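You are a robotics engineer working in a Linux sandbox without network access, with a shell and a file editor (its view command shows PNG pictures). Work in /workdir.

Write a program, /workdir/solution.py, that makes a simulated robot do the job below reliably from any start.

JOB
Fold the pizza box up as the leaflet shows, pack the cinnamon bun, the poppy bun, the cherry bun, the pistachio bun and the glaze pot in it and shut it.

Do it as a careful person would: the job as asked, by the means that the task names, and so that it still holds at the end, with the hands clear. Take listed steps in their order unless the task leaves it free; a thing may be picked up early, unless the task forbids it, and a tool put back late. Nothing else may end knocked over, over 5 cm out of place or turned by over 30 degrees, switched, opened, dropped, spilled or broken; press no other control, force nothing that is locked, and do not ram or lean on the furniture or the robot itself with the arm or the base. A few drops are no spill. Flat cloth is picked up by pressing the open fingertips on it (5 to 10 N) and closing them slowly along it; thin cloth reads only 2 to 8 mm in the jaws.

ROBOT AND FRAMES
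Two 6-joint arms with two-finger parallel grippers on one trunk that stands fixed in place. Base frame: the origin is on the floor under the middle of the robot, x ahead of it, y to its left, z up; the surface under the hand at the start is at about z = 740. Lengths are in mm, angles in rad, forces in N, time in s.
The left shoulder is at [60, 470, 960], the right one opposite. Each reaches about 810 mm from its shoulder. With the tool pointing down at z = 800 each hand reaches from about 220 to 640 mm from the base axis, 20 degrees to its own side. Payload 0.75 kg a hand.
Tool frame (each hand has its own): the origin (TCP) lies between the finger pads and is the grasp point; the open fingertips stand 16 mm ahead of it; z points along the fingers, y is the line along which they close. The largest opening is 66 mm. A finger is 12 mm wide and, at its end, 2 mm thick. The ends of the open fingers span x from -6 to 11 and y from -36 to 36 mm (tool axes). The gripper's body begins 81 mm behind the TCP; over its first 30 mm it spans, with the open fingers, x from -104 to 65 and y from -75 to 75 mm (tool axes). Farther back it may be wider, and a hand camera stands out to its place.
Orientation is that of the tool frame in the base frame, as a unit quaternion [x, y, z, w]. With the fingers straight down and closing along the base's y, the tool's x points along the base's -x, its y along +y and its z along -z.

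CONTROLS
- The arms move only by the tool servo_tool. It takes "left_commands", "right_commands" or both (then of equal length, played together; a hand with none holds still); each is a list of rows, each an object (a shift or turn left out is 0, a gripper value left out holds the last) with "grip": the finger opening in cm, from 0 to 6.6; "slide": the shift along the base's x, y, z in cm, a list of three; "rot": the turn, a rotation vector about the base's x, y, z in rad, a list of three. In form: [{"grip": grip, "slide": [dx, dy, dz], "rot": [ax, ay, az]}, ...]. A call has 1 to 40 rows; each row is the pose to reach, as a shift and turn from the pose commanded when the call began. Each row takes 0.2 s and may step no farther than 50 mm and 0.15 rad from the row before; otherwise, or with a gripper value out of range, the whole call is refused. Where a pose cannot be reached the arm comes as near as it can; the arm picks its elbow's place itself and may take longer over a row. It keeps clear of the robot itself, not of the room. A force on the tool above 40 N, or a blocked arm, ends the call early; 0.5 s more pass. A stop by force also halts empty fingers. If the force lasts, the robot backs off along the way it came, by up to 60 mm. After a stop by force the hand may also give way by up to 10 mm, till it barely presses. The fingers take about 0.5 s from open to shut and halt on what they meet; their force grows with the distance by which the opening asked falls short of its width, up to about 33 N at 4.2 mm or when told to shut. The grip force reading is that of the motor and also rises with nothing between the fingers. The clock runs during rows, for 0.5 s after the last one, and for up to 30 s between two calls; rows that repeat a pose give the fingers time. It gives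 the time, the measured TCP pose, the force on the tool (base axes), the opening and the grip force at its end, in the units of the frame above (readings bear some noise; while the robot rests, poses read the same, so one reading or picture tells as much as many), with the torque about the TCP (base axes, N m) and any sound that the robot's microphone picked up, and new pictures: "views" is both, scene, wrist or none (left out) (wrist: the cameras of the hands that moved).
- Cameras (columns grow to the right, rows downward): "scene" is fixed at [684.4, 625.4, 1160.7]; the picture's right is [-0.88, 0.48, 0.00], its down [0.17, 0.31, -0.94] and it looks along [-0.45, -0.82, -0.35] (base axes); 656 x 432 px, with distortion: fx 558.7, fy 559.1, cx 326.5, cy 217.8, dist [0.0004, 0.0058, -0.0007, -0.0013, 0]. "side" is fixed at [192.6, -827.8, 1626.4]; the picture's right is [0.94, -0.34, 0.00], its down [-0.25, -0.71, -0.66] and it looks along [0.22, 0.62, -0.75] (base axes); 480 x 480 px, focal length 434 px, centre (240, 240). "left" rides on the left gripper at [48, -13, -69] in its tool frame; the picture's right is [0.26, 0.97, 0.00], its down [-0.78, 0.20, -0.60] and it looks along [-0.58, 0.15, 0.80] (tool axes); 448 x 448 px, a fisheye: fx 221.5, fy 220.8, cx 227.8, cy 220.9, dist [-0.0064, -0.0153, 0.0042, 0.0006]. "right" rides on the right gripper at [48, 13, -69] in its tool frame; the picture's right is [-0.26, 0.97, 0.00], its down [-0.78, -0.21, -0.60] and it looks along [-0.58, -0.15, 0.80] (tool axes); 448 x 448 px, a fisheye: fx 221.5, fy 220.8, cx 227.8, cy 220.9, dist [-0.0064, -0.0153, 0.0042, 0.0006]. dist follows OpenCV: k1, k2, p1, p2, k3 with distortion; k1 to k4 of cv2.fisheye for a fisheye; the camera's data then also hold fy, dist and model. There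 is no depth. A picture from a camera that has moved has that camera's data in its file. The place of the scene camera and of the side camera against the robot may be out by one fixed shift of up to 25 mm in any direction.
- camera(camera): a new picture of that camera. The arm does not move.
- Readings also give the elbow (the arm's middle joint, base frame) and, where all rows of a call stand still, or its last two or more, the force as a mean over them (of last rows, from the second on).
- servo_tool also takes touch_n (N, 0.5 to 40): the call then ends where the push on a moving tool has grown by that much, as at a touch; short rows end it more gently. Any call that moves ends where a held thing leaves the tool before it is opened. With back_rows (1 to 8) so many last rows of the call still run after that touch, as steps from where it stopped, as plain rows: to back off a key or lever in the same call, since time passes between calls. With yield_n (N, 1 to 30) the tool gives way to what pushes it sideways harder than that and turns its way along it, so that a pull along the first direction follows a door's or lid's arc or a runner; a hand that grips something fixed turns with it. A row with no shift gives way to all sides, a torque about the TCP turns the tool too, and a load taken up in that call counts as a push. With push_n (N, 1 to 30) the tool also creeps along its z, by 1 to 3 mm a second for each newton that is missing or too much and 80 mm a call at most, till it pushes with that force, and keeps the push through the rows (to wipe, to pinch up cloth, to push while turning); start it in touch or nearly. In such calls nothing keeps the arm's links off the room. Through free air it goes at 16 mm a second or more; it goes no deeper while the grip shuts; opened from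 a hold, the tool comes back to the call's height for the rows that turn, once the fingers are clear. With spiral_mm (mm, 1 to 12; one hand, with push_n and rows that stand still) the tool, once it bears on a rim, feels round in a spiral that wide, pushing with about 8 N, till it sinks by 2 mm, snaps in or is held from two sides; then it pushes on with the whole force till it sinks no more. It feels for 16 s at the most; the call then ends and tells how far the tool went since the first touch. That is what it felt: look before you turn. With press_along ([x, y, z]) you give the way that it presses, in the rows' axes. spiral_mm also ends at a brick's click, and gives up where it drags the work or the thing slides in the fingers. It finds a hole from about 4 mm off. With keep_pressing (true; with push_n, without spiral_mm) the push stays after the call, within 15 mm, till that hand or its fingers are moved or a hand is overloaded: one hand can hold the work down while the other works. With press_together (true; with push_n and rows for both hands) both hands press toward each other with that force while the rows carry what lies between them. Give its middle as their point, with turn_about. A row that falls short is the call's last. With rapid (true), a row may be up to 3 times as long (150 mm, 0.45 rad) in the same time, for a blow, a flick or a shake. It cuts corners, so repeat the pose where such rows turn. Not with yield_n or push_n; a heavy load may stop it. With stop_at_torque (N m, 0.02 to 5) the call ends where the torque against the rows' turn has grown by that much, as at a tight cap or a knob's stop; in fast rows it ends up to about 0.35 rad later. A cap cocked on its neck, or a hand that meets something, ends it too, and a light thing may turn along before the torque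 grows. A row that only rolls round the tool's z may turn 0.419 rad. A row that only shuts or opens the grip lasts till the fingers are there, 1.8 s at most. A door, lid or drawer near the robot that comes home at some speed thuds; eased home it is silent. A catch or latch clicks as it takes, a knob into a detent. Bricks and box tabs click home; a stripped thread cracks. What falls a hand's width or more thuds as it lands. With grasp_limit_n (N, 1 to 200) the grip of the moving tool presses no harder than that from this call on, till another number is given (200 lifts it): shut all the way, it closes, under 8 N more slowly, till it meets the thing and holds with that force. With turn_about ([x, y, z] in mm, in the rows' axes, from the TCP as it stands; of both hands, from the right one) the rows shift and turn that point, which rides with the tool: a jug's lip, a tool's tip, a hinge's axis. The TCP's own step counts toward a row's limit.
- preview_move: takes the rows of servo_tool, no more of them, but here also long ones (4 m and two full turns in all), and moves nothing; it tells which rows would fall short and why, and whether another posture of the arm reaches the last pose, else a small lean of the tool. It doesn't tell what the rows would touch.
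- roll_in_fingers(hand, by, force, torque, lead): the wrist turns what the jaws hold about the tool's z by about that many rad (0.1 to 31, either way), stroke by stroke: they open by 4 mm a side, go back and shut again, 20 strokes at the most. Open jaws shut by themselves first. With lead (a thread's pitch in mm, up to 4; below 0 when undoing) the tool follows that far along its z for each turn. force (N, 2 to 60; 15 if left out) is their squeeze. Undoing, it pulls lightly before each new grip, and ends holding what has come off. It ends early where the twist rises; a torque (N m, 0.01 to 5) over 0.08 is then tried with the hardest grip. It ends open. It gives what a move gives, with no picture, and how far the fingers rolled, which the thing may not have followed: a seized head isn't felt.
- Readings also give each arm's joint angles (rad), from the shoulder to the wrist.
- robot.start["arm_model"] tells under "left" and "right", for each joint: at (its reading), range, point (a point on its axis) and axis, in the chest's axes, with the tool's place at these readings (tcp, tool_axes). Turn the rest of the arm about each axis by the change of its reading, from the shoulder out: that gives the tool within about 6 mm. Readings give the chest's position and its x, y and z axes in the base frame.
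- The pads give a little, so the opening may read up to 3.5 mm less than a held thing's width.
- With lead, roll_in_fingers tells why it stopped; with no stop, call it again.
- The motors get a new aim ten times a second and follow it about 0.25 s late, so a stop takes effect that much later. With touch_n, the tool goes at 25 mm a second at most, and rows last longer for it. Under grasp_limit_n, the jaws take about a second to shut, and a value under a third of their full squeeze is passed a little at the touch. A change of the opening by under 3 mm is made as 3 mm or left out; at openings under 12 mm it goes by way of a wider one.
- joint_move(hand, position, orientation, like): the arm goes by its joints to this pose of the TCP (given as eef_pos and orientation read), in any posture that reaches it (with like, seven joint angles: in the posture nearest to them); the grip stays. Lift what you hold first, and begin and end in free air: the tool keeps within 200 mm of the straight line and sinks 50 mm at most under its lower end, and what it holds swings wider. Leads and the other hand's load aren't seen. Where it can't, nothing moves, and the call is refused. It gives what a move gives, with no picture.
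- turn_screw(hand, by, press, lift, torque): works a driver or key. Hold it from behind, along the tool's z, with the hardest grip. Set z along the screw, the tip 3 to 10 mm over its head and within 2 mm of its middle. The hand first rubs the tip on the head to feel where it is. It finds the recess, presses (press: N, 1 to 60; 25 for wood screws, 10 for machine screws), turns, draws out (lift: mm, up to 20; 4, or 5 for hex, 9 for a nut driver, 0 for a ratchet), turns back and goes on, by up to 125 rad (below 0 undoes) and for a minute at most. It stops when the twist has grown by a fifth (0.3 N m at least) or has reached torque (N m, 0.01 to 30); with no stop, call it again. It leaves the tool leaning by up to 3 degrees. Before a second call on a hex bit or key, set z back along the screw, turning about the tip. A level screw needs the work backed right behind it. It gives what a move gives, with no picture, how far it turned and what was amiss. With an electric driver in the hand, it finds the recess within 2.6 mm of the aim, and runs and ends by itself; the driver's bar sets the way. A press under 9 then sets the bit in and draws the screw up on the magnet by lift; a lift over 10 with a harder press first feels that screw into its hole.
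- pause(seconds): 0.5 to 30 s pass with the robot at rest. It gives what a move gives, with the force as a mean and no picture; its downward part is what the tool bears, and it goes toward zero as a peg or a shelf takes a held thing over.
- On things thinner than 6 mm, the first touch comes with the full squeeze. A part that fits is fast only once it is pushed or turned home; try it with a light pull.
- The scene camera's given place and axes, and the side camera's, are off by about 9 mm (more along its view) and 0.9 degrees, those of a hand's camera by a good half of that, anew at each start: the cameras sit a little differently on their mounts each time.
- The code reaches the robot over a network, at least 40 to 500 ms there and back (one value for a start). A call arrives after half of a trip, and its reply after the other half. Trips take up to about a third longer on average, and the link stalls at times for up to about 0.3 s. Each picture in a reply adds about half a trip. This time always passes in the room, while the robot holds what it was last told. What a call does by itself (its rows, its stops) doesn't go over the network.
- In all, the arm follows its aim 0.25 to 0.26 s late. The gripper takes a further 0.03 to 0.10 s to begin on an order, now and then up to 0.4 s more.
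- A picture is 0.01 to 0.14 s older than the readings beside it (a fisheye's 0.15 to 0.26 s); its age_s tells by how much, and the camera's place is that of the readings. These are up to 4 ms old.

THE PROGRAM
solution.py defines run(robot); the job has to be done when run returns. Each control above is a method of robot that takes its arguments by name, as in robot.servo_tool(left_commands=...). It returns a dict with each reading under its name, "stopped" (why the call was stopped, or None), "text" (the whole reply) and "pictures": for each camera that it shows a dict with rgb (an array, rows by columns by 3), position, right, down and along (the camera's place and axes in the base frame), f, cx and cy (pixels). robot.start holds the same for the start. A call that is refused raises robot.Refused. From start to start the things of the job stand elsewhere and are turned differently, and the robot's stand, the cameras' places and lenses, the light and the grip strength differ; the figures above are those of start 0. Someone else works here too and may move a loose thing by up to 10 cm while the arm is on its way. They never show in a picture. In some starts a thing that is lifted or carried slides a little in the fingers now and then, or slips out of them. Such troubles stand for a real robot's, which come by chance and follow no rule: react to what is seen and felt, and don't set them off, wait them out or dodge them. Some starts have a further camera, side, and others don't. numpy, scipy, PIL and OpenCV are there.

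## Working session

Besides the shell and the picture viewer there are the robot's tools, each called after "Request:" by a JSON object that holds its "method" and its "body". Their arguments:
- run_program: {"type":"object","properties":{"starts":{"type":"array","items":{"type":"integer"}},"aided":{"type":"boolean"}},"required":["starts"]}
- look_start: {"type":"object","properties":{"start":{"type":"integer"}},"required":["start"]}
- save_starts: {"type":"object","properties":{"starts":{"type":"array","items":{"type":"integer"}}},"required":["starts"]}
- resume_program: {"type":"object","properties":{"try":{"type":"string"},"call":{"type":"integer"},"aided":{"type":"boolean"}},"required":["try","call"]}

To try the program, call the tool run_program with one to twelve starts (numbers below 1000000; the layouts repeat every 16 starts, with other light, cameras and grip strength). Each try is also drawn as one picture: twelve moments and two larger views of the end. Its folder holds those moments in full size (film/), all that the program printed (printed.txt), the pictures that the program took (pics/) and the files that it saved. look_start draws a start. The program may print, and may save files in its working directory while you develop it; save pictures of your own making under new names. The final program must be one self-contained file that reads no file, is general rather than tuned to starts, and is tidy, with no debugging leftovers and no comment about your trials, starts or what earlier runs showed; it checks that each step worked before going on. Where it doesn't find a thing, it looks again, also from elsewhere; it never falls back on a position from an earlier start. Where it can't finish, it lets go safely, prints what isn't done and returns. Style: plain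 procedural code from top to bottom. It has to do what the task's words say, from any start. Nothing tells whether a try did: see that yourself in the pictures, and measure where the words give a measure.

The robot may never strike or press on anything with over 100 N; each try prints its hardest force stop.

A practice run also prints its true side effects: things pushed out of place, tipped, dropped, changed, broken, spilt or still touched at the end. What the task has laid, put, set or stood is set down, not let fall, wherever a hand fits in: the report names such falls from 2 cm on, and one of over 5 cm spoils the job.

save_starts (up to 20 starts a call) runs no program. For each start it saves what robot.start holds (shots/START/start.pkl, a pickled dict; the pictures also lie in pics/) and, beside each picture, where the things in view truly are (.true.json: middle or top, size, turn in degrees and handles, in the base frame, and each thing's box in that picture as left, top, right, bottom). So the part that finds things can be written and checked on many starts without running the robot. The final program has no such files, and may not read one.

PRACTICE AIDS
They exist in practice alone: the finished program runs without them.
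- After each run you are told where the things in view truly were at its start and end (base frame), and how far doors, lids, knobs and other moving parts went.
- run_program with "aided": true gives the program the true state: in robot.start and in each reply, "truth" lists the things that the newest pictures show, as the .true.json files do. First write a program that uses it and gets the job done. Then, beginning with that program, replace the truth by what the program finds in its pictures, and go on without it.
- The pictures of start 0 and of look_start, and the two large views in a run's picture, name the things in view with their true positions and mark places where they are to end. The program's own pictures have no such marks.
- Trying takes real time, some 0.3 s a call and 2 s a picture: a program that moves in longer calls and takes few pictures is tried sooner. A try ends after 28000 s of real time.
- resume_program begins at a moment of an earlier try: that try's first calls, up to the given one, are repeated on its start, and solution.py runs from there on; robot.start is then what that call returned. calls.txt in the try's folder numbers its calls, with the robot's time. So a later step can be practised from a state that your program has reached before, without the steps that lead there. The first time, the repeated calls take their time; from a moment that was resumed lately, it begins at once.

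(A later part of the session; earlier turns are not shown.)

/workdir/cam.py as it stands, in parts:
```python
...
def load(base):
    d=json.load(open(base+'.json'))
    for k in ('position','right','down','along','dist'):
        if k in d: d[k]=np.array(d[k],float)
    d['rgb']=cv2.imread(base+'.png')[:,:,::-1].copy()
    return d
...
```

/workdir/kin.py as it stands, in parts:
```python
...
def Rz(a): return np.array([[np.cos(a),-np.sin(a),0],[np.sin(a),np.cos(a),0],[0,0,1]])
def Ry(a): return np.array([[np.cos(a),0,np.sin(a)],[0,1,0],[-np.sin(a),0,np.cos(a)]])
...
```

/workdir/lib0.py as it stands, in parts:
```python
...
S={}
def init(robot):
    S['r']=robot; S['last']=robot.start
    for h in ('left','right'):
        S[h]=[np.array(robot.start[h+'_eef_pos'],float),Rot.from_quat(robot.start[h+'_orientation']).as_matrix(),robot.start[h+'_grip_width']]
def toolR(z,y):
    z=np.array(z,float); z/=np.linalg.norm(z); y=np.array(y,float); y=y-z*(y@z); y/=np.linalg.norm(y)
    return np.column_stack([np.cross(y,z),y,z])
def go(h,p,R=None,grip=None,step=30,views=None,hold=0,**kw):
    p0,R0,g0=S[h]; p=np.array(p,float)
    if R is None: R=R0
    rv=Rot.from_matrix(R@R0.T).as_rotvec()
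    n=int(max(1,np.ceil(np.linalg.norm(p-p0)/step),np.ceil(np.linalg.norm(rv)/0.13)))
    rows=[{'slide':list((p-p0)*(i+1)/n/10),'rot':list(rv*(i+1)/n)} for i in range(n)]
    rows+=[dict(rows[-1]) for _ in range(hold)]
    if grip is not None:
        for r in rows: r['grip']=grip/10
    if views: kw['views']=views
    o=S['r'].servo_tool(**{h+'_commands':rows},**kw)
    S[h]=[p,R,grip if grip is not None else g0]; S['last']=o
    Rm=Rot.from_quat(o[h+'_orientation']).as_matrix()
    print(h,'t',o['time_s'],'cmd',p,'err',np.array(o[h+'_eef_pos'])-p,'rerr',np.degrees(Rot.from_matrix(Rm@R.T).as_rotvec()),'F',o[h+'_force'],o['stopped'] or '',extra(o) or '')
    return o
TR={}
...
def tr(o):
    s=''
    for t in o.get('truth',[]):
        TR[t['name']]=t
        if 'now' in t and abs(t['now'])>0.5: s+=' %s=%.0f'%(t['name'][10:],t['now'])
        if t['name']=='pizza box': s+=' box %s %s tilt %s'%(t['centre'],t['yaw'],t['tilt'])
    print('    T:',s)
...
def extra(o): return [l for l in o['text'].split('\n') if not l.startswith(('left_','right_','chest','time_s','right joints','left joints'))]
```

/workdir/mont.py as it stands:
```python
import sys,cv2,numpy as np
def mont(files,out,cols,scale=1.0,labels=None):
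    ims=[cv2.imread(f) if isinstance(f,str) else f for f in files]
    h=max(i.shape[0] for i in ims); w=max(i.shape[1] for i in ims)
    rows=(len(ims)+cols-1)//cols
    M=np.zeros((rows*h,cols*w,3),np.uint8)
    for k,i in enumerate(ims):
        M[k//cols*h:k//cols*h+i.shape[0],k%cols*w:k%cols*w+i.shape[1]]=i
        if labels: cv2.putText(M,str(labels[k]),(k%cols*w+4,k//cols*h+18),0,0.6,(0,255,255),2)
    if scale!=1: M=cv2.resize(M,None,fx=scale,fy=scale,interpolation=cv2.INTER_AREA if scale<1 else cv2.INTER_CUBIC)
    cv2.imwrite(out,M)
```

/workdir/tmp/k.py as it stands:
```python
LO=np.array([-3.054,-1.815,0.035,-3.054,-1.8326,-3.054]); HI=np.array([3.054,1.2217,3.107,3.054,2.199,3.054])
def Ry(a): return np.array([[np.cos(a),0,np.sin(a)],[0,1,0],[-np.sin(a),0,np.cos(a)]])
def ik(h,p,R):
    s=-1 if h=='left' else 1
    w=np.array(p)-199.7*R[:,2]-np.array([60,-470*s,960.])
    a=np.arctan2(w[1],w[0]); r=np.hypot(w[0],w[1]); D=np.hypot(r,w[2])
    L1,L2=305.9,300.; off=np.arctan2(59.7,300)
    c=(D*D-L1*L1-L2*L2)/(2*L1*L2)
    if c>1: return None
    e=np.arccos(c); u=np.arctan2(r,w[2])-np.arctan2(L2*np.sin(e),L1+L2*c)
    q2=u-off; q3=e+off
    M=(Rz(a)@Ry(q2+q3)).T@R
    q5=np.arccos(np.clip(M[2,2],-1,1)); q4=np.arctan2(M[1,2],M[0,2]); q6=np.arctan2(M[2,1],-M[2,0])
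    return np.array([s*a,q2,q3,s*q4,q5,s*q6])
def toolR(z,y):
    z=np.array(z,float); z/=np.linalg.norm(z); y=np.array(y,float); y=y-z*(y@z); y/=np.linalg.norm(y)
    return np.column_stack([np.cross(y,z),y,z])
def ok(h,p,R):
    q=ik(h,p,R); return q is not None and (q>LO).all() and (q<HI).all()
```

View /workdir/tmp/a.png

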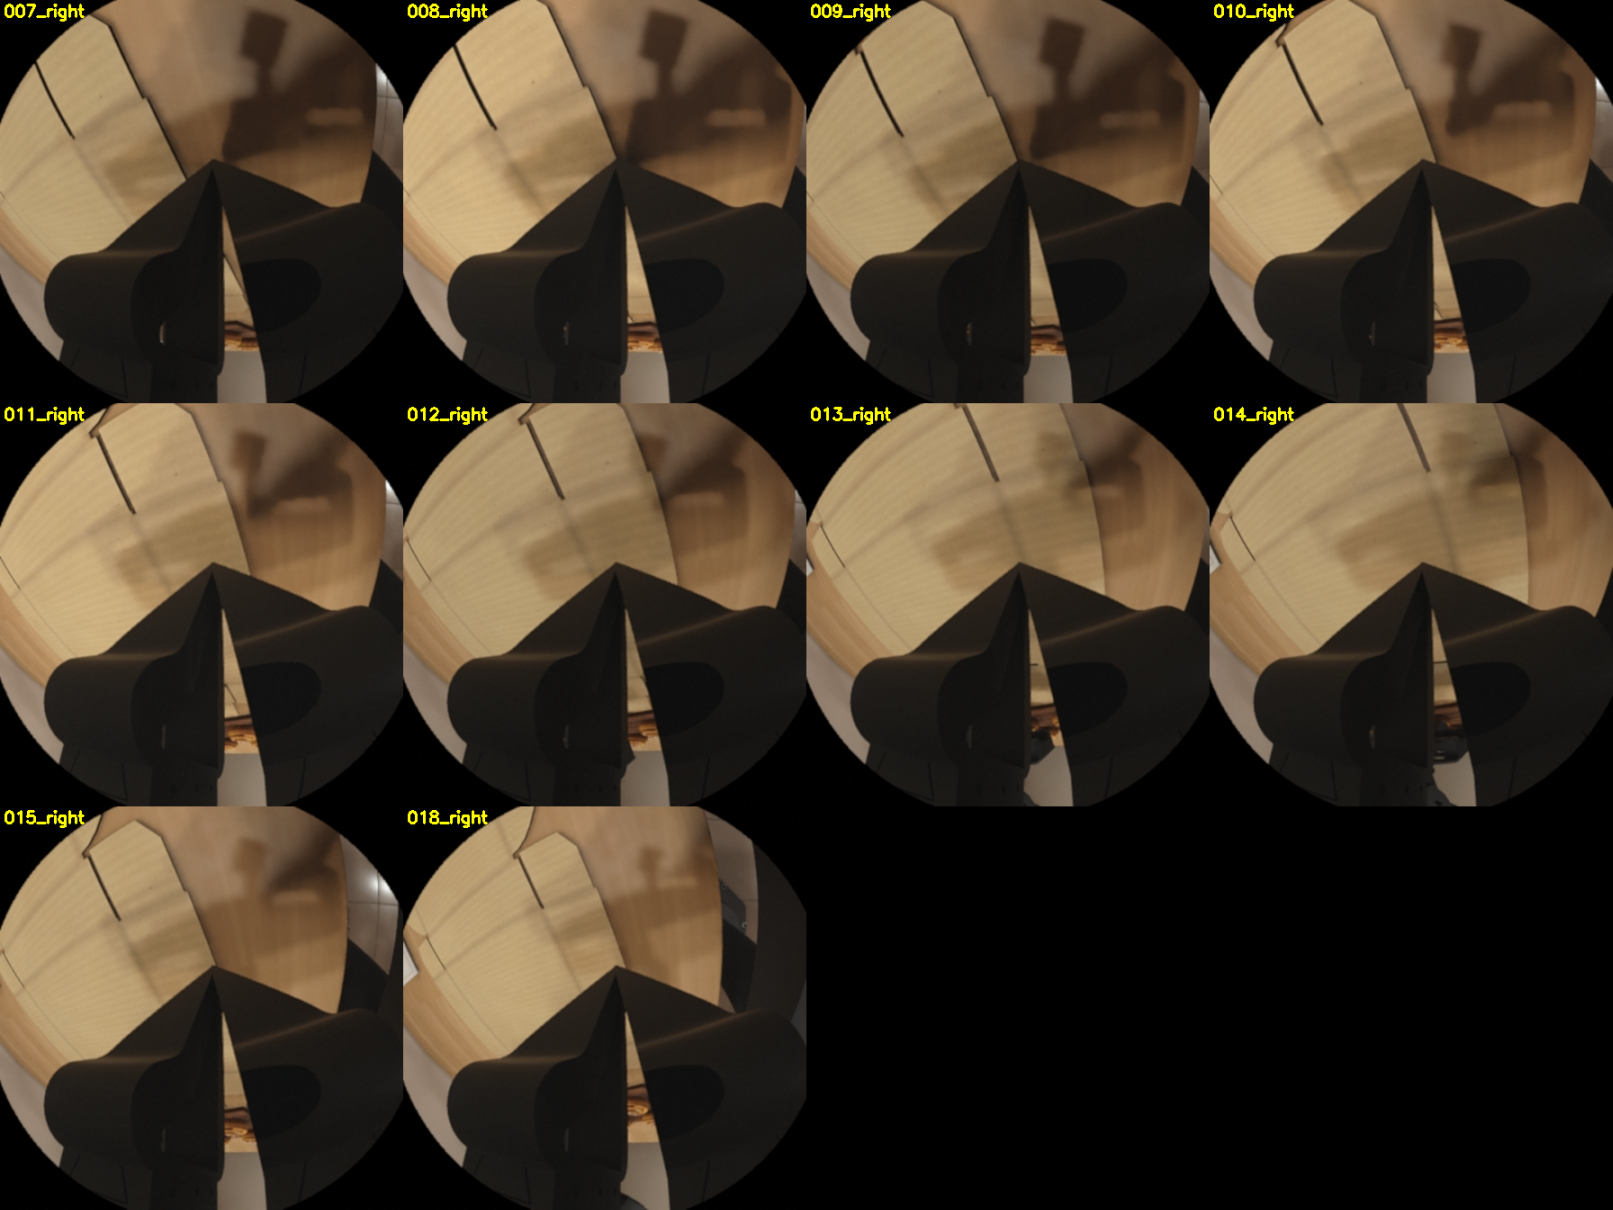

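```bash
cd /workdir; cat lib0.py tmp/k.py > solution.py; cat >> solution.py <<'E'
def run(robot):
    init(robot)
    rng=np.random.default_rng(0); L=[]
    cen={'right':np.array([400,-250,860.]),'left':np.array([400,200,880.])}
    for h in cen:
        R=toolR([0,0,-1],[0,1,0])
        o=robot.joint_move(hand=h,position=list(cen[h]),orientation=list(Rot.from_matrix(R).as_quat()))
        print(o['text'])
        S[h]=[cen[h].copy(),R,66]
    for k in range(90):
        cmd={}
        n=6; hold=[0,0,3][k%3]
        for h in cen:
            p0,R0,_=S[h]
            if k%5==0:
                p=cen[h]+rng.uniform(-1,1,3)*[70,70,50]; R=Rot.from_rotvec(rng.uniform(-1,1,3)*[.2,.2,.25]).as_matrix()@toolR([0,0,-1],[0,1,0])
            else:
                sc=[0,10,5,3,15][k%5]
                p=p0+rng.uniform(-1,1,3)*sc; R=Rot.from_rotvec(rng.uniform(-1,1,3)*sc/300).as_matrix()@R0
            rv=Rot.from_matrix(R@R0.T).as_rotvec()
            rows=[{'slide':list((p-p0)*(i+1)/n/10),'rot':list(rv*(i+1)/n)} for i in range(n)]
            cmd[h+'_commands']=rows+[rows[-1]]*hold; S[h]=[p,R,66]
        o=robot.servo_tool(**cmd)
        if extra(o) or o['stopped']: print(k,extra(o),o['stopped'])
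        o2=robot.pause(seconds=1) if k%10==9 else None
        L.append({h:dict(p=S[h][0],R=S[h][1],qc=ik(h,*S[h][:2]),q=np.array(o[h+'_joint angles'])[[0,1,3,4,5,6]],pr=o[h+'_eef_pos'],quat=o[h+'_orientation'],F=o[h+'_force'],T=o[h+'_ft_torque'],q2=None if o2 is None else np.array(o2[h+'_joint angles'])[[0,1,3,4,5,6]]) for h in cen})
    pickle.dump(L,open('log.pkl','wb'))
E
```

```text
(no output)
```

Request:
{"method": "run_program", "body": {"starts": [0], "aided": true}}

```text
start 0: the program ran to its end; ended at 212 s after 101 calls; force stops 0; side effects: none; picture: runs/006_start0/film.png
truly, at the start (base frame, mm): pizza box middle [431.0, -176.0, 741.0], turned -175.0 degrees; cinnamon bun middle [328.0, 72.0, 762.0]; pizza box inside top [431.0, -178.0, 743.0], turned -175.0 degrees; poppy bun middle [294.0, 155.0, 762.0]; cherry bun middle [412.0, 106.0, 762.0]; pistachio bun middle [377.0, 189.0, 762.0]; glaze pot middle [495.0, 140.0, 764.0], turned -68.0 degrees; pizza box right front ear middle [302.0, -65.0, 741.0], turned to -0.0 degrees (shut 90.0, open 0.0); pizza box right side middle [313.0, -187.0, 741.0], turned to 0.0 degrees (shut 90.0, open 0.0); pizza box front wall middle [419.0, -54.0, 741.0], turned to -0.0 degrees (shut 90.0, open 0.0); pizza box wall top middle [416.0, -24.0, 741.0], turned to -0.0 degrees (shut 90.0, open 0.0); pizza box inner wall middle [414.0, 5.0, 741.0], turned to 0.0 degrees (shut 90.0, open 0.0); dark serving board middle [394.0, 148.0, 745.0], turned -68.0 degrees; pizza box right back ear middle [325.0, -309.0, 741.0], turned to 0.0 degrees (shut 90.0, open 0.0); pizza box back wall middle [442.0, -299.0, 741.0], turned to -0.0 degrees (shut 90.0, open 0.0); pizza box left front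 ear middle [537.0, -43.0, 741.0], turned to -0.0 degrees (shut 90.0, open 0.0)
truly, at the end (base frame, mm): pizza box middle [431.0, -176.0, 741.0], turned -175.0 degrees; cinnamon bun middle [328.0, 72.0, 762.0]; pizza box inside top [431.0, -178.0, 743.0], turned -175.0 degrees; poppy bun middle [294.0, 155.0, 762.0]; cherry bun middle [412.0, 106.0, 762.0]; pistachio bun middle [377.0, 189.0, 762.0]; glaze pot middle [495.0, 140.0, 764.0], turned -68.0 degrees; pizza box back wall middle [442.0, -299.0, 741.0], turned to -0.0 degrees (shut 90.0, open 0.0); dark serving board middle [394.0, 148.0, 745.0], turned -68.0 degrees; pizza box left back ear middle [560.0, -287.0, 741.0], turned to 0.0 degrees (shut 90.0, open 0.0); pizza box left side middle [548.0, -165.0, 741.0], turned to 0.0 degrees (shut 90.0, open 0.0); pizza box right back ear middle [325.0, -309.0, 741.0], turned to 0.0 degrees (shut 90.0, open 0.0); pizza box right side middle [313.0, -187.0, 741.0], turned to 0.0 degrees (shut 90.0, open 0.0); pizza box lid middle [453.0, -417.0, 741.0], turned to 0.0 degrees (shut 90.0, open 0.0); pizza box front wall middle [419.0, -54.0, 741.0], turned to -0.0 degrees (shut 90.0, open 0.0); pizza box inner wall middle [414.0, 5.0, 741.0], turned to 0.0 degrees (shut 90.0, open 0.0)
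truly, parts that move: pizza box right front ear turns from 90 (shut) to 0 (open) degrees: -0 at the start, -0 to -0 on the way, -0 at the end; pizza box right side turns from 90 (shut) to 0 (open) degrees: 0 at the start, 0 to 0 on the way, 0 at the end; pizza box front wall turns from 90 (shut) to 0 (open) degrees: -0 at the start, -0 to -0 on the way, -0 at the end; pizza box wall top turns from 90 (shut) to 0 (open) degrees: -0 at the start, -0 to -0 on the way, -0 at the end; pizza box inner wall turns from 90 (shut) to 0 (open) degrees: 0 at the start, 0 to 0 on the way, 0 at the end; pizza box right back ear turns from 90 (shut) to 0 (open) degrees: 0 at the start, 0 to 0 on the way, 0 at the end; pizza box back wall turns from 90 (shut) to 0 (open) degrees: -0 at the start, -0 to -0 on the way, -0 at the end; pizza box left front ear turns from 90 (shut) to 0 (open) degrees: -0 at the start, -0 to -0 on the way, -0 at the end
time_s: 1.4
left_eef_pos: [321.7, 148.9, 1046.6]
left_orientation: [0.0, 1.0, 0.004, -0.003]
left_force: [-1.2, 1.4, -2.1]
left_ft_torque: [-0.06, -0.12, -0.01]
left_grip_width: 66.0
left_gripper_force: 0.1
left_joint angles: [0.887, 0.195, 0.0, 1.365, 0.0, 1.593, 0.885]
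left_elbow: [133.9, 380.0, 1243.2]
right_eef_pos: [399.1, -249.2, 859.7]
right_orientation: [0.002, 1.0, -0.001, -0.003]
right_force: [0.6, 0.9, 4.0]
right_ft_torque: [-0.11, 0.24, -0.05]
right_grip_width: 66.0
right_gripper_force: 0.0
right_joint angles: [0.576, 0.335, 0.0, 1.815, 0.003, 1.0, 0.576]
right_elbow: [189.9, -386.1, 1224.0]
chest position: [0.1, -0.1, 960.1]
chest axes: [[1.0, 0.0, 0.0], [0.0, 1.0, 0.0], [0.0, 0.0, 1.0]]
time_s: 2.9
left_eef_pos: [398.9, 198.9, 880.2]
left_orientation: [0.001, 1.0, 0.002, -0.003]
left_force: [1.7, -1.1, 5.2]
left_ft_torque: [0.18, 0.19, 0.0]
left_grip_width: 66.0
left_gripper_force: 0.0
left_joint angles: [0.674, 0.386, 0.0, 1.655, 0.002, 1.11, 0.672]
left_elbow: [190.9, 364.9, 1215.8]
right_eef_pos: [398.8, -250.1, 858.6]
right_orientation: [0.002, 1.0, -0.001, -0.003]
right_force: [0.8, 0.1, 4.7]
right_ft_torque: [-0.17, 0.27, 0.03]
right_grip_width: 66.0
right_gripper_force: 0.1
right_joint angles: [0.574, 0.335, 0.0, 1.819, 0.003, 0.997, 0.576]
right_elbow: [189.9, -386.1, 1224.0]
chest position: [0.1, -0.1, 960.1]
chest axes: [[1.0, 0.0, 0.0], [0.0, 1.0, 0.0], [0.0, 0.0, 1.0]]
```

```bash
cd /workdir; python3 - <<'E'
import pickle,glob,numpy as np
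np.set_printoptions(precision=0,suppress=True,linewidth=200)
L=pickle.load(open(sorted(glob.glob('runs/*'))[-1]+'/log.pkl','rb'))
for h in ('right',):
  for k in range(1,32):
    a=L[k][h];b=L[k-1][h]
    print(k,(a['qc']-b['qc'])*1e3,'err',(a['q']-a['qc'])*1e3,'mv',(a['q']-b['q'])*1e3, '' if a['q2'] is None else (a['q2']-a['q'])*1e3)
for h in ('right','left'):
    d=np.array([L[k][h]['qc']-L[k-1][h]['qc'] for k in range(1,90)])*1e3; e=np.array([L[k][h]['q']-L[k][h]['qc'] for k in range(1,90)])*1e3
    for j in range(6): print(h,j,'pos %.1f %.1f neg %.1f %.1f'%(e[d[:,j]>35,j].mean(),e[d[:,j]>35,j].std(),e[d[:,j]<-35,j].mean(),e[d[:,j]<-35,j].std()))
E
```

```text
1 [-23.  14. -39.  -9.  54. -27.] err [ 4.  4. 10.  3. -5.  3.] mv [-21.  12. -32. -12.  48. -21.] 
2 [-10. -11.  -2.  15.   8. -25.] err [ 3. 17.  8. -2. -3.  2.] mv [-11.   2.  -5.  10.  10. -27.] 
3 [  5.  -0. -10.   1.  13.   7.] err [-2. 17.  9.  1. -2. -4.] mv [ 0.  0. -9.  4. 14.  1.] 
4 [ 30.  -0. -24.  19.  77.  58.] err [-3. 17. 11. -3. -5. -4.] mv [ 28.   0. -22.  15.  75.  58.] 
5 [ -40. -244.  459.   99. -581.    8.] err [ 2. 37. -5. -1. 12. -0.] mv [ -35. -224.  443.  100. -565.   12.] 
6 [ 23.  12. -21.   1.  18. -11.] err [-1. 24. 11.  3. -2.  1.] mv [ 20.   0.  -5.   5.   5. -10.] 
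7 [  3. -12.  12.  10. -18. -11.] err [-3. 35. -1. -5.  4.  4.] mv [  1.  -1.   0.   2. -12.  -9.] 
8 [ 7. -8.  3.  6.  2.  8.] err [-1. 34. -1.  3.  1. -2.] mv [ 9. -9.  3. 14. -2.  3.] 
9 [ 55.  -7.  -7. -53.  60. 140.] err [ -4.  35.   6.   8.  -5. -13.] mv [ 52.  -7.   0. -47.  54. 128.] [ 2. -2.  0. -2.  0.  0.]
10 [  15. -138. -120.   -2.  221.  210.] err [-1. 33. 16. -3. -8. -3.] mv [  18. -140. -110.  -13.  218.  220.] 
11 [-11.  35. -34.  11.  19. -26.] err [ 1.  4. 10. -2. -1. -1.] mv [ -9.   6. -40.  11.  26. -23.] 
12 [  6.   7.   8.   9. -23.  -8.] err [-3.  2.  0.  3.  5.  1.] mv [  2.   5.  -2.  14. -17.  -7.] 
13 [ -4.   1. -10. -10.  12.   2.] err [ 1.  3. 10.  4. -2. -4.] mv [ 0.  2.  0. -9.  5. -3.] 
14 [-31.  13.   2.  37. -58. -17.] err [-1.  3.  7.  1.  5. -3.] mv [-33.  12.  -1.  35. -51. -16.] 
15 [-169.  304. -212.  120.   75. -214.] err [ 0.  1. 16.  1. -7. -0.] mv [-168.  303. -203.  119.   63. -211.] 
16 [-14. -42.  34.  -9. -22. -29.] err [ 0. 46. -9.  3. 10.  2.] mv [-14.   2.   9.  -7.  -5. -27.] 
17 [  8.  -3. -15. -17.  22.  11.] err [-0. 41.  8. -1. -3. -5.] mv [  7.  -7.   3. -21.   9.   4.] 
18 [ -6.   4. -16.   8.  18.  -2.] err [ 3. 35. 10. -2. -0. -1.] mv [ -3.  -2. -15.   7.  21.   3.] 
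19 [-14.  -1. -24.  -7.  30. -37.] err [ 3. 36. 13.  5. -6.  5.] mv [-14.   0. -21.   0.  24. -31.] [-2. -1.  0.  0.  0. -2.]
20 [361. -97.   1. -13. 164. 207.] err [-2. 41. 10. -1. -1.  1.] mv [356. -92.  -2. -19. 169. 203.] 
21 [-12.  46. -71.  14.  46.  13.] err [ 5.  4. 13. -7. -5. -6.] mv [ -5.   9. -68.   8.  42.   6.] 
22 [  5.  -3.   3. -10.   4.  26.] err [-2.  7.  8. -1. -5. -2.] mv [-2.  1. -2. -3.  4. 30.] 
23 [ -7.  -4.  -5.   6.   3. -14.] err [ 3. 11.  8. -4.  0.  2.] mv [ -2.   0.  -5.   3.   9. -10.] 
24 [ -9.   1.  11. -36.  13.  14.] err [ 2. 10. -0.  3. -4. -5.] mv [-10.   0.   3. -29.   8.   7.] 
25 [-215.  159.   10.   53. -321. -419.] err [ 5.  5. 10. -7. 10.  7.] mv [-213.  154.   20.   43. -307. -407.] 
26 [ -1.  20. -45. -21.  48.  29.] err [-0.  8.  6.  6. -1. -6.] mv [ -6.  23. -49.  -8.  37.  16.] 
27 [ -7.   5.   5.   4. -16.  -5.] err [-1.  8.  2.  1. 10. -5.] mv [-7.  5.  0.  0. -5. -4.] 
28 [  0.   3.   1.  -3. -13.  -3.] err [-1.  5.  1.  1.  7. -4.] mv [  0.   0.   0.  -4. -16.  -2.] 
29 [ 42.   4. -58. -34.  77.  45.] err [-4.  5. 10.  5. -2. -5.] mv [ 39.   3. -49. -30.  68.  44.] [0. 2. 0. 0. 0. 0.]
30 [  99. -160.  164. -280.  -76.  654.] err [-2. 44. -4.  4.  1. -2.] mv [ 101. -120.  150. -281.  -73.  658.] 
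31 [ 19. -24.  31. -13. -32.  43.] err [-3. 44. -2.  7.  6. -4.] mv [ 18. -24.  33. -10. -27.  40.] 
right 0 pos -3.6 1.6 neg 2.3 1.2
right 1 pos 3.2 1.2 neg 38.3 4.8
right 2 pos -1.8 3.4 neg 10.7 3.4
right 3 pos -2.1 2.1 neg 5.8 2.2
right 4 pos -2.7 4.0 neg 7.4 3.9
right 5 pos -6.2 4.2 neg 3.7 3.9
left 0 pos -4.0 1.2 neg 1.9 0.7
left 1 pos 2.7 2.5 neg 43.1 3.7
left 2 pos -4.8 2.9 neg 15.0 4.0
left 3 pos -4.0 2.5 neg 4.5 2.9
left 4 pos -4.6 3.5 neg 8.4 2.7
left 5 pos -6.6 3.6 neg 3.4 3.8
```

```bash
cd /workdir; cat >> kin.py <<'E'
def fk6(h,q,jac=False):
    s=-1 if h=='left' else 1
    o=np.array([60,-470*s,960.]); R1=Rz(s*q[0]); R2=R1@Ry(q[1]); e=o+R2@[59.7,0,300]; R3=R2@Ry(q[2]); w=e+R3@[0,0,300.]
    R4=R3@Rz(s*q[3]); R5=R4@Ry(q[4]); R=R5@Rz(s*q[5]); p=w+199.7*R[:,2]
    if not jac: return p,R
    ax=np.array([s*R1[:,2],R1[:,1],R1[:,1],s*R3[:,2],R4[:,1],s*R5[:,2]]); pt=np.array([o,o,e,w,w,w])
    return p,R,np.hstack([np.cross(ax,p-pt),ax]).T
E
python3 - <<'E'
from kin import *
import glob
L=pickle.load(open(sorted(glob.glob('runs/*'))[-1]+'/log.pkl','rb'))
for h in ('right','left'):
    T=[];E=[];D=[]
    for a in L:
        a=a[h]; p,R,J=fk6(h,a['q'],True); T.append(J.T@np.r_[np.array(a['F'])/1e3,a['T']]); E.append(a['q']-a['qc']); D.append(p-a['pr'])
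    T=np.array(T);E=np.array(E); print(np.mean(D,0),np.std(D,0))
    for j in range(6):
        k=np.polyfit(E[:,j],T[:,j],1); print(h,j,k,'res',np.std(T[:,j]-np.polyval(k,E[:,j])).round(3),T[:,j].std().round(3))
E
```

```text
[0.08 0.09 0.01] [0.24 0.31 0.3 ]
right 0 [35.76  0.01] res 0.28 0.295
right 1 [18.68  0.21] res 0.827 0.868
right 2 [326.24  -1.44] res 1.291 2.398
right 3 [9.96 0.01] res 0.127 0.132
right 4 [-39.23   0.12] res 1.413 1.43
right 5 [1.98 0.01] res 0.036 0.037
[ 0.08 -0.08 -0.02] [0.25 0.3  0.28]
left 0 [48.63  0.13] res 0.358 0.391
left 1 [-8.08  0.46] res 1.049 1.057
left 2 [349.69  -1.4 ] res 1.309 3.324
left 3 [4.1  0.03] res 0.17 0.171
left 4 [-182.7     0.37] res 1.703 1.986
left 5 [0.87 0.01] res 0.034 0.034
```

```bash
cd /workdir; python3 - <<'E'
from kin import *
import glob
L=pickle.load(open(sorted(glob.glob('runs/*'))[-1]+'/log.pkl','rb'))
for h in ('right','left'):
    T=[];E=[];T2=[];T3=[]
    for a in L:
        a=a[h]; p,R,J=fk6(h,a['q'],True); T.append(J[:3].T@np.array(a['F'])/1e3); T2.append(J[3:].T@np.array(a['T'])); E.append(a['q']-a['qc'])
        Jw=J[:3].copy(); Jw+= np.cross(J[3:].T,-199.7*R[:,2]).T; T3.append(Jw.T@np.array(a['F'])/1e3)
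    T=np.array(T);E=np.array(E);T2=np.array(T2);T3=np.array(T3)
    for nm,X in (('F',T),('T',T2),('Fw',T3)):
      for j in range(6):
        if X[:,j].std()<1e-3: continue
        A=np.c_[E,np.ones(len(E))]; k=np.linalg.lstsq(A,X[:,j],rcond=None)[0]; print(h,nm,j,k,'res',np.std(X[:,j]-A@k).round(3),X[:,j].std().round(3))
E
```

```text
right F 0 [ 68.48   1.94 -12.29  21.2    2.46 -11.09   0.02] res 0.258 0.305
right F 1 [ 31.71  48.46 143.42  22.   -13.49   1.49  -1.2 ] res 0.534 1.031
right F 2 [ 95.99 -52.12 308.04  42.88  41.36  -8.74  -0.27] res 1.072 2.521
right F 3 [16.42 -0.71 -0.92  5.01 -2.15 -1.67  0.03] res 0.113 0.12
right F 4 [ 50.58 -55.42 145.89  21.56  32.56  -5.14   0.34] res 0.547 1.509
right T 0 [-1.55 -0.71 -1.26 -7.85 -1.45 -4.21  0.02] res 0.041 0.049
right T 1 [-10.33  -1.32  -2.97  -4.08  32.29   0.68  -0.04] res 0.148 0.242
right T 2 [-10.33  -1.32  -2.97  -4.08  32.29   0.68  -0.04] res 0.148 0.242
right T 3 [-1.09  0.28  1.36 12.2   1.71  4.01 -0.02] res 0.048 0.061
right T 4 [-10.23  -1.3   -2.92  -4.09  32.6    0.65  -0.04] res 0.149 0.244
right T 5 [-0.02  0.43  1.4   6.41  0.93  4.4  -0.01] res 0.03 0.037
right Fw 0 [56.34 -0.34 -9.82 17.8  -2.78 -7.22  0.06] res 0.224 0.258
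right Fw 1 [-20.02 103.45  -2.19   0.08 -46.14   7.01  -1.54] res 0.331 1.521
right Fw 2 [ 44.27   2.87 162.44  20.96   8.7   -3.22  -0.6 ] res 0.554 1.124
left F 0 [42.52 -3.11  3.17  6.5  -5.77  8.97  0.19] res 0.359 0.405
left F 1 [ 52.9   47.56 165.65  59.06  -0.48  17.31  -1.42] res 0.671 1.24
left F 2 [ 87.4  -50.29 339.73 114.79  79.27  21.49  -0.56] res 1.141 3.502
left F 3 [25.64  0.17  2.06  4.4   5.94  2.98  0.02] res 0.156 0.178
left F 4 [ 35.46 -59.02 164.15  54.07  52.36   8.23   0.32] res 0.583 2.139
left T 0 [-0.61  0.45  0.88 -7.22  1.56 -4.04 -0.02] res 0.044 0.05
left T 1 [ -7.    -0.08  -3.52 -11.55  32.27  -2.71  -0.01] res 0.167 0.265
left T 2 [ -7.    -0.08  -3.52 -11.55  32.27  -2.71  -0.01] res 0.167 0.265
left T 3 [ 0.59 -0.72 -2.82 13.82 -2.49  2.32  0.03] res 0.052 0.074
left T 4 [ -6.79  -0.1   -3.67 -11.45  32.32  -2.7   -0.01] res 0.169 0.267
left T 5 [-0.03 -0.53 -1.85  4.95 -1.46  3.47  0.03] res 0.029 0.034
left Fw 0 [56.53 -1.    4.19 11.4   6.52  7.9   0.1 ] res 0.248 0.313
left Fw 1 [ 16.5  105.82   1.66   4.2  -52.54   9.64  -1.72] res 0.391 1.688
left Fw 2 [ 51.     7.97 175.75  59.94  27.21  13.82  -0.87] res 0.611 1.467
```

```bash
cd /workdir; sed -n '/^LO=/,$p' kin.py | grep -v '^def Rz' > tmp/k.py; cat lib0.py tmp/k.py > solution.py; cat >> solution.py <<'E'
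def run(robot):
    init(robot); tr(robot.start)
    b=TR['pizza box']; c=np.array(b['centre'])
    rng=np.random.default_rng(1); L=[]
    park={'right':np.array([350,-450,1000.]),'left':np.array([330,330,1020.])}
    R0=toolR([0,0,-1],[0,1,0])
    for h in park:
        o=robot.joint_move(hand=h,position=list(park[h]),orientation=[0,1,0,0]); S[h]=[park[h].copy(),R0,66]
    for h,N in (('right',30),('left',16)):
        k=0
        while k<N:
            if h=='right':
                p=np.array([rng.uniform(310,520),c[1]+rng.uniform(-230,130),rng.uniform(810,960)]); z=[rng.uniform(-.5,.3),rng.uniform(-.4,.5),-1]
            else:
                p=np.array([rng.uniform(310,520),rng.uniform(-160,60),rng.uniform(830,960)]); z=[rng.uniform(-.3,.5),rng.uniform(-.9,0),-1]
            a=rng.uniform(-1.5,1.5)
            R=toolR(z,[np.sin(a),np.cos(a),0])
            p0,Ra,_=S[h]; rv=Rot.from_matrix(R@Ra.T).as_rotvec()
            good=True
            for u in np.linspace(0,1,8):
                q=ik(h,p0+(p-p0)*u,Rot.from_rotvec(rv*u).as_matrix()@Ra)
                if q is None or (q<LO+.08).any() or (q>HI-.08).any() or q[4]<0.3: good=False
            if not good: continue
            qp=ik(h,p0+(p-p0)*.9,Rot.from_rotvec(rv*.9).as_matrix()@Ra)
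            k+=1
            o=go(h,p,R,hold=1,views='wrist')
            pic=o['pictures'][h]
            L.append(dict(h=h,p=p,R=R,qc=ik(h,p,R),dq=(ik(h,p,R)-qp)*10,q=np.array(o[h+'_joint angles'])[[0,1,3,4,5,6]],pr=o[h+'_eef_pos'],quat=o[h+'_orientation'],pic=pic,ex=extra(o)))
        robot.joint_move(hand=h,position=list(park[h]),orientation=[0,1,0,0]); S[h]=[park[h].copy(),R0,66]
    pickle.dump((TR,L),open('log.pkl','wb'))
E
sed -i "s/^    print(h,'t',o\['time_s'\],'cmd',p,'err'/    if extra(o): print(h,'t',o['time_s'],'cmd',p,'err'/" solution.py
```

```text
(no output)
```

Request:
{"method": "run_program", "body": {"starts": [0,3,15], "aided": true}}

```text
start 0: the program ran to its end; ended at 145 s after 50 calls; force stops 0; side effects: none; picture: runs/007_start0/film.png
truly, at the start (base frame, mm): pizza box middle [431.0, -176.0, 741.0], turned -175.0 degrees; cinnamon bun middle [328.0, 72.0, 762.0]; pizza box inside top [431.0, -178.0, 743.0], turned -175.0 degrees; poppy bun middle [294.0, 155.0, 762.0]; cherry bun middle [412.0, 106.0, 762.0]; pistachio bun middle [377.0, 189.0, 762.0]; glaze pot middle [495.0, 140.0, 764.0], turned -68.0 degrees; pizza box right front ear middle [302.0, -65.0, 741.0], turned to -0.0 degrees (shut 90.0, open 0.0); pizza box right side middle [313.0, -187.0, 741.0], turned to 0.0 degrees (shut 90.0, open 0.0); pizza box front wall middle [419.0, -54.0, 741.0], turned to -0.0 degrees (shut 90.0, open 0.0); pizza box wall top middle [416.0, -24.0, 741.0], turned to -0.0 degrees (shut 90.0, open 0.0); pizza box inner wall middle [414.0, 5.0, 741.0], turned to 0.0 degrees (shut 90.0, open 0.0); dark serving board middle [394.0, 148.0, 745.0], turned -68.0 degrees; pizza box right back ear middle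 [325.0, -309.0, 741.0], turned to 0.0 degrees (shut 90.0, open 0.0); pizza box back wall middle [442.0, -299.0, 741.0], turned to -0.0 degrees (shut 90.0, open 0.0); pizza box left front ear middle [537.0, -43.0, 741.0], turned to -0.0 degrees (shut 90.0, open 0.0)
truly, at the end (base frame, mm): pizza box middle [431.0, -176.0, 741.0], turned -175.0 degrees; cinnamon bun middle [328.0, 72.0, 762.0]; pizza box inside top [431.0, -178.0, 743.0], turned -175.0 degrees; poppy bun middle [294.0, 155.0, 762.0]; cherry bun middle [412.0, 106.0, 762.0]; pistachio bun middle [377.0, 189.0, 762.0]; glaze pot middle [495.0, 140.0, 764.0], turned -68.0 degrees; pizza box right lid wing middle [346.0, -430.0, 741.0], turned to 0.0 degrees (shut 90.0, open 0.0); pizza box lid middle [453.0, -417.0, 741.0], turned to 0.0 degrees (shut 90.0, open 0.0); pizza box lid flap middle [464.0, -530.0, 741.0], turned to 0.0 degrees (shut 90.0, open 0.0); pizza box right back ear middle [325.0, -309.0, 741.0], turned to 0.0 degrees (shut 90.0, open 0.0); pizza box back wall middle [442.0, -299.0, 741.0], turned to -0.0 degrees (shut 90.0, open 0.0); dark serving board middle [394.0, 148.0, 745.0], turned -68.0 degrees; pizza box left lid wing middle [561.0, -410.0, 741.0], turned to 0.0 degrees (shut 90.0, open 0.0); pizza box right side middle [313.0, -187.0, 741.0], turned to 0.0 degrees (shut 90.0, open 0.0); pizza box left back ear middle [560.0, -287.0, 741.0], turned to 0.0 degrees (shut 90.0, open 0.0)
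truly, parts that move: pizza box right front ear turns from 90 (shut) to 0 (open) degrees: -0 at the start, -0 to -0 on the way, -0 at the end; pizza box right side turns from 90 (shut) to 0 (open) degrees: 0 at the start, 0 to 0 on the way, 0 at the end; pizza box front wall turns from 90 (shut) to 0 (open) degrees: -0 at the start, -0 to -0 on the way, -0 at the end; pizza box wall top turns from 90 (shut) to 0 (open) degrees: -0 at the start, -0 to -0 on the way, -0 at the end; pizza box inner wall turns from 90 (shut) to 0 (open) degrees: 0 at the start, 0 to 0 on the way, 0 at the end; pizza box right back ear turns from 90 (shut) to 0 (open) degrees: 0 at the start, 0 to 0 on the way, 0 at the end; pizza box back wall turns from 90 (shut) to 0 (open) degrees: -0 at the start, -0 to -0 on the way, -0 at the end; pizza box left front ear turns from 90 (shut) to 0 (open) degrees: -0 at the start, -0 to -0 on the way, -0 at the end
    T:  box [431.0, -176.0, 741.0] -175.0 tilt 0

start 3: the program ran to its end; ended at 152 s after 50 calls; force stops 0; side effects: none; picture: runs/007_start3/film.png
truly, at the start (base frame, mm): pizza box middle [392.0, -210.0, 741.0], turned -167.0 degrees; cinnamon bun middle [327.0, 106.0, 762.0]; pizza box inside top [392.0, -212.0, 743.0], turned -167.0 degrees; poppy bun middle [328.0, 196.0, 762.0]; cherry bun middle [418.0, 105.0, 762.0]; pistachio bun middle [418.0, 195.0, 762.0]; glaze pot middle [507.0, 105.0, 764.0], turned -90.0 degrees; dark serving board middle [418.0, 150.0, 745.0], turned -90.0 degrees; pizza box right side middle [277.0, -237.0, 741.0], turned to 0.0 degrees (shut 90.0, open 0.0); pizza box right front ear middle [249.0, -118.0, 741.0], turned to -0.0 degrees (shut 90.0, open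 0.0); pizza box inner wall middle [350.0, -33.0, 741.0], turned to 0.0 degrees (shut 90.0, open 0.0); pizza box front wall middle [364.0, -90.0, 741.0], turned to -0.0 degrees (shut 90.0, open 0.0); pizza box wall top middle [357.0, -61.0, 741.0], turned to -0.0 degrees (shut 90.0, open 0.0); pizza box right back ear middle [305.0, -357.0, 741.0], turned to 0.0 degrees (shut 90.0, open 0.0); pizza box left front ear middle [479.0, -64.0, 741.0], turned to -0.0 degrees (shut 90.0, open 0.0); pizza box left side middle [507.0, -183.0, 741.0], turned to 0.0 degrees (shut 90.0, open 0.0)
truly, at the end (base frame, mm): pizza box middle [392.0, -210.0, 741.0], turned -167.0 degrees; cinnamon bun middle [327.0, 106.0, 762.0]; pizza box inside top [392.0, -212.0, 743.0], turned -167.0 degrees; poppy bun middle [328.0, 196.0, 762.0]; cherry bun middle [418.0, 105.0, 762.0]; pistachio bun middle [418.0, 195.0, 762.0]; glaze pot middle [507.0, 105.0, 764.0], turned -90.0 degrees; pizza box right lid wing middle [343.0, -473.0, 741.0], turned to 0.0 degrees (shut 90.0, open 0.0); pizza box lid middle [447.0, -445.0, 741.0], turned to 0.0 degrees (shut 90.0, open 0.0); pizza box right back ear middle [305.0, -357.0, 741.0], turned to 0.0 degrees (shut 90.0, open 0.0); pizza box back wall middle [420.0, -330.0, 741.0], turned to -0.0 degrees (shut 90.0, open 0.0); pizza box lid flap middle [473.0, -556.0, 741.0], turned to 0.0 degrees (shut 90.0, open 0.0); pizza box left lid wing middle [553.0, -424.0, 741.0], turned to 0.0 degrees (shut 90.0, open 0.0); dark serving board middle [418.0, 150.0, 745.0], turned -90.0 degrees; pizza box right side middle [277.0, -237.0, 741.0], turned to 0.0 degrees (shut 90.0, open 0.0); pizza box left back ear middle [535.0, -303.0, 741.0], turned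 to 0.0 degrees (shut 90.0, open 0.0)
truly, parts that move: pizza box right side turns from 90 (shut) to 0 (open) degrees: 0 at the start, 0 to 0 on the way, 0 at the end; pizza box right front ear turns from 90 (shut) to 0 (open) degrees: -0 at the start, -0 to -0 on the way, -0 at the end; pizza box inner wall turns from 90 (shut) to 0 (open) degrees: 0 at the start, 0 to 0 on the way, 0 at the end; pizza box front wall turns from 90 (shut) to 0 (open) degrees: -0 at the start, -0 to -0 on the way, -0 at the end; pizza box wall top turns from 90 (shut) to 0 (open) degrees: -0 at the start, -0 to -0 on the way, -0 at the end; pizza box right back ear turns from 90 (shut) to 0 (open) degrees: 0 at the start, 0 to 0 on the way, 0 at the end; pizza box left front ear turns from 90 (shut) to 0 (open) degrees: -0 at the start, -0 to -0 on the way, -0 at the end; pizza box left side turns from 90 (shut) to 0 (open) degrees: 0 at the start, 0 to 0 on the way, 0 at the end
    T:  box [392.0, -210.0, 741.0] -167.0 tilt 0

start 15: the program ran to its end; ended at 134 s after 50 calls; force stops 0; side effects: none; picture: runs/007_start15/film.png
truly, at the start (base frame, mm): pizza box middle [439.0, -218.0, 741.0], turned 167.0 degrees; cinnamon bun middle [348.0, 98.0, 762.0]; pizza box inside top [438.0, -220.0, 743.0], turned 167.0 degrees; poppy bun middle [345.0, 188.0, 762.0]; cherry bun middle [439.0, 102.0, 762.0]; pistachio bun middle [435.0, 191.0, 762.0]; glaze pot middle [528.0, 106.0, 764.0], turned -88.0 degrees; pizza box right front ear middle [352.0, -72.0, 741.0], turned to -0.0 degrees (shut 90.0, open 0.0); pizza box right side middle [324.0, -191.0, 741.0], turned to 0.0 degrees (shut 90.0, open 0.0); pizza box front wall middle [467.0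, -99.0, 741.0], turned to -0.0 degrees (shut 90.0, open 0.0); pizza box wall top middle [474.0, -69.0, 741.0], turned to -0.0 degrees (shut 90.0, open 0.0); pizza box inner wall middle [481.0, -41.0, 741.0], turned to 0.0 degrees (shut 90.0, open 0.0); pizza box right back ear middle [295.0, -310.0, 741.0], turned to 0.0 degrees (shut 90.0, open 0.0); dark serving board middle [436.0, 147.0, 745.0], turned -88.0 degrees; pizza box back wall middle [410.0, -338.0, 741.0], turned to -0.0 degrees (shut 90.0, open 0.0); pizza box left front ear middle [582.0, -127.0, 741.0], turned to -0.0 degrees (shut 90.0, open 0.0)
truly, at the end (base frame, mm): pizza box middle [439.0, -218.0, 741.0], turned 167.0 degrees; cinnamon bun middle [348.0, 98.0, 762.0]; pizza box inside top [438.0, -220.0, 743.0], turned 167.0 degrees; poppy bun middle [345.0, 188.0, 762.0]; cherry bun middle [439.0, 102.0, 762.0]; pistachio bun middle [435.0, 191.0, 762.0]; glaze pot middle [528.0, 106.0, 764.0], turned -88.0 degrees; pizza box lid middle [383.0, -453.0, 741.0], turned to 0.0 degrees (shut 90.0, open 0.0); pizza box right lid wing middle [277.0, -432.0, 741.0], turned to 0.0 degrees (shut 90.0, open 0.0); pizza box lid flap middle [356.0, -563.0, 741.0], turned to 0.0 degrees (shut 90.0, open 0.0); pizza box back wall middle [410.0, -338.0, 741.0], turned to -0.0 degrees (shut 90.0, open 0.0); pizza box left lid wing middle [487.0, -482.0, 741.0], turned to 0.0 degrees (shut 90.0, open 0.0); pizza box right back ear middle [295.0, -310.0, 741.0], turned to 0.0 degrees (shut 90.0, open 0.0); pizza box left back ear middle [525.0, -365.0, 741.0], turned to 0.0 degrees (shut 90.0, open 0.0); dark serving board middle [436.0, 147.0, 745.0], turned -88.0 degrees; pizza box right side middle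 [324.0, -191.0, 741.0], turned to 0.0 degrees (shut 90.0, open 0.0)
truly, parts that move: pizza box right front ear turns from 90 (shut) to 0 (open) degrees: -0 at the start, -0 to -0 on the way, -0 at the end; pizza box right side turns from 90 (shut) to 0 (open) degrees: 0 at the start, 0 to 0 on the way, 0 at the end; pizza box front wall turns from 90 (shut) to 0 (open) degrees: -0 at the start, -0 to -0 on the way, -0 at the end; pizza box wall top turns from 90 (shut) to 0 (open) degrees: -0 at the start, -0 to -0 on the way, -0 at the end; pizza box inner wall turns from 90 (shut) to 0 (open) degrees: 0 at the start, 0 to 0 on the way, 0 at the end; pizza box right back ear turns from 90 (shut) to 0 (open) degrees: 0 at the start, 0 to 0 on the way, 0 at the end; pizza box back wall turns from 90 (shut) to 0 (open) degrees: -0 at the start, -0 to -0 on the way, -0 at the end; pizza box left front ear turns from 90 (shut) to 0 (open) degrees: -0 at the start, -0 to -0 on the way, -0 at the end
    T:  box [439.0, -218.0, 741.0] 167.0 tilt 0
```

```bash
cd /workdir; python3 - <<'E'
from kin import *
import glob,cv2
from mont import *
for s in (0,3,15):
  TR,L=pickle.load(open(f'runs/007_start{s}/log.pkl','rb'))
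  for h in ('right','left'):
    A=[a for a in L if a['h']==h]
    d=np.array([a['dq'] for a in A])*1e3; e=np.array([a['q']-a['qc'] for a in A])*1e3; q=np.array([a['q'] for a in A])
    print(s,h,' | '.join('%.0f±%.0f %.0f±%.0f'%(e[d[:,j]>80,j].mean(),e[d[:,j]>80,j].std(),e[d[:,j]<-80,j].mean(),e[d[:,j]<-80,j].std()) for j in range(6)))
    if h=='right':
        r=np.array([np.hypot(*(fk6(h,x)[0]-100*fk6(h,x)[1][:,2]-[60,-470,0])[:2]) for x in q]); m=d[:,1]<-80
        print('   ',[(int(a),int(b)) for a,b in sorted(zip(r[m],e[m,1]))]); m=d[:,1]>80;print('   ',[(int(a),int(b)) for a,b in sorted(zip(r[m],e[m,1]))])
L=[]
for i in (1,4,8,11):
    p=pickle.load(open(f'shots/{i}/start.pkl','rb'))['pictures']['right']['rgb']
    x=np.log(cv2.GaussianBlur(p.astype(np.float32),(0,0),0.8)+4)
    a=x[...,1]-x[...,0]; b=x[...,2]-x[...,1]
    g=lambda v,s:cv2.cvtColor(np.clip(128+(v-np.median(v[120:220,150:300]))*s,0,255).astype(np.uint8),cv2.COLOR_GRAY2BGR)
    L+=[p[:,:,::-1],g(a,900),g(b,600),g(a-.4*b,1200)]
mont(L,'tmp/a.png',4,0.8)
E
```

```text
0 right -2±1 2±2 | 4±6 38±5 | -2±3 15±6 | -6±4 3±3 | -6±4 6±4 | -6±4 6±3
    [(331, 33), (343, 33), (356, 35), (380, 37), (422, 43), (470, 43), (482, 44), (482, 31)]
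    [(299, -1), (379, 3), (394, 23), (414, -1), (461, 3), (462, 2), (463, 0), (493, 6), (498, 3), (500, 7), (513, 3), (518, 2), (524, 1), (532, 10), (534, 4), (535, 1), (550, 0), (573, 0)]
0 left -4±1 3±1 | 5±1 43±1 | 0±1 16±3 | -2±4 4±4 | -3±3 6±2 | -4±4 2±3
3 right -3±2 3±1 | 4±5 36±6 | -4±3 14±6 | -3±3 3±3 | -4±5 4±1 | -4±2 3±4
    [(318, 32), (323, 34), (344, 38), (356, 35), (417, 42), (458, 43), (465, 25)]
    [(272, 12), (297, 0), (359, 0), (380, 6), (388, -2), (436, 2), (444, 7), (452, 1), (473, 15), (477, 5), (486, 0), (492, 0), (503, 3), (505, 0), (512, -1), (514, 8), (518, 14), (530, 1), (553, 9)]
3 left -3±1 2±1 | 6±2 42±2 | 4±3 16±4 | -4±4 4±4 | -5±2 8±2 | -7±4 5±2
15 right -3±3 3±3 | 3±5 33±5 | -1±4 15±7 | -3±2 3±2 | -5±5 4±6 | -6±4 4±4
    [(314, 31), (321, 36), (340, 32), (351, 36), (415, 39), (453, 35), (461, 23)]
    [(270, 5), (297, 0), (355, 5), (374, 0), (382, 0), (430, 4), (438, 0), (448, -6), (467, 8), (475, 8), (485, 6), (487, 0), (500, 12), (504, 8), (507, 0), (511, -4), (512, 5), (525, 0), (548, 8)]
15 left -1±3 4±2 | 3±4 41±6 | 2±7 22±9 | -5±4 -2±3 | -7±6 1±6 | 5±5 3±5
```

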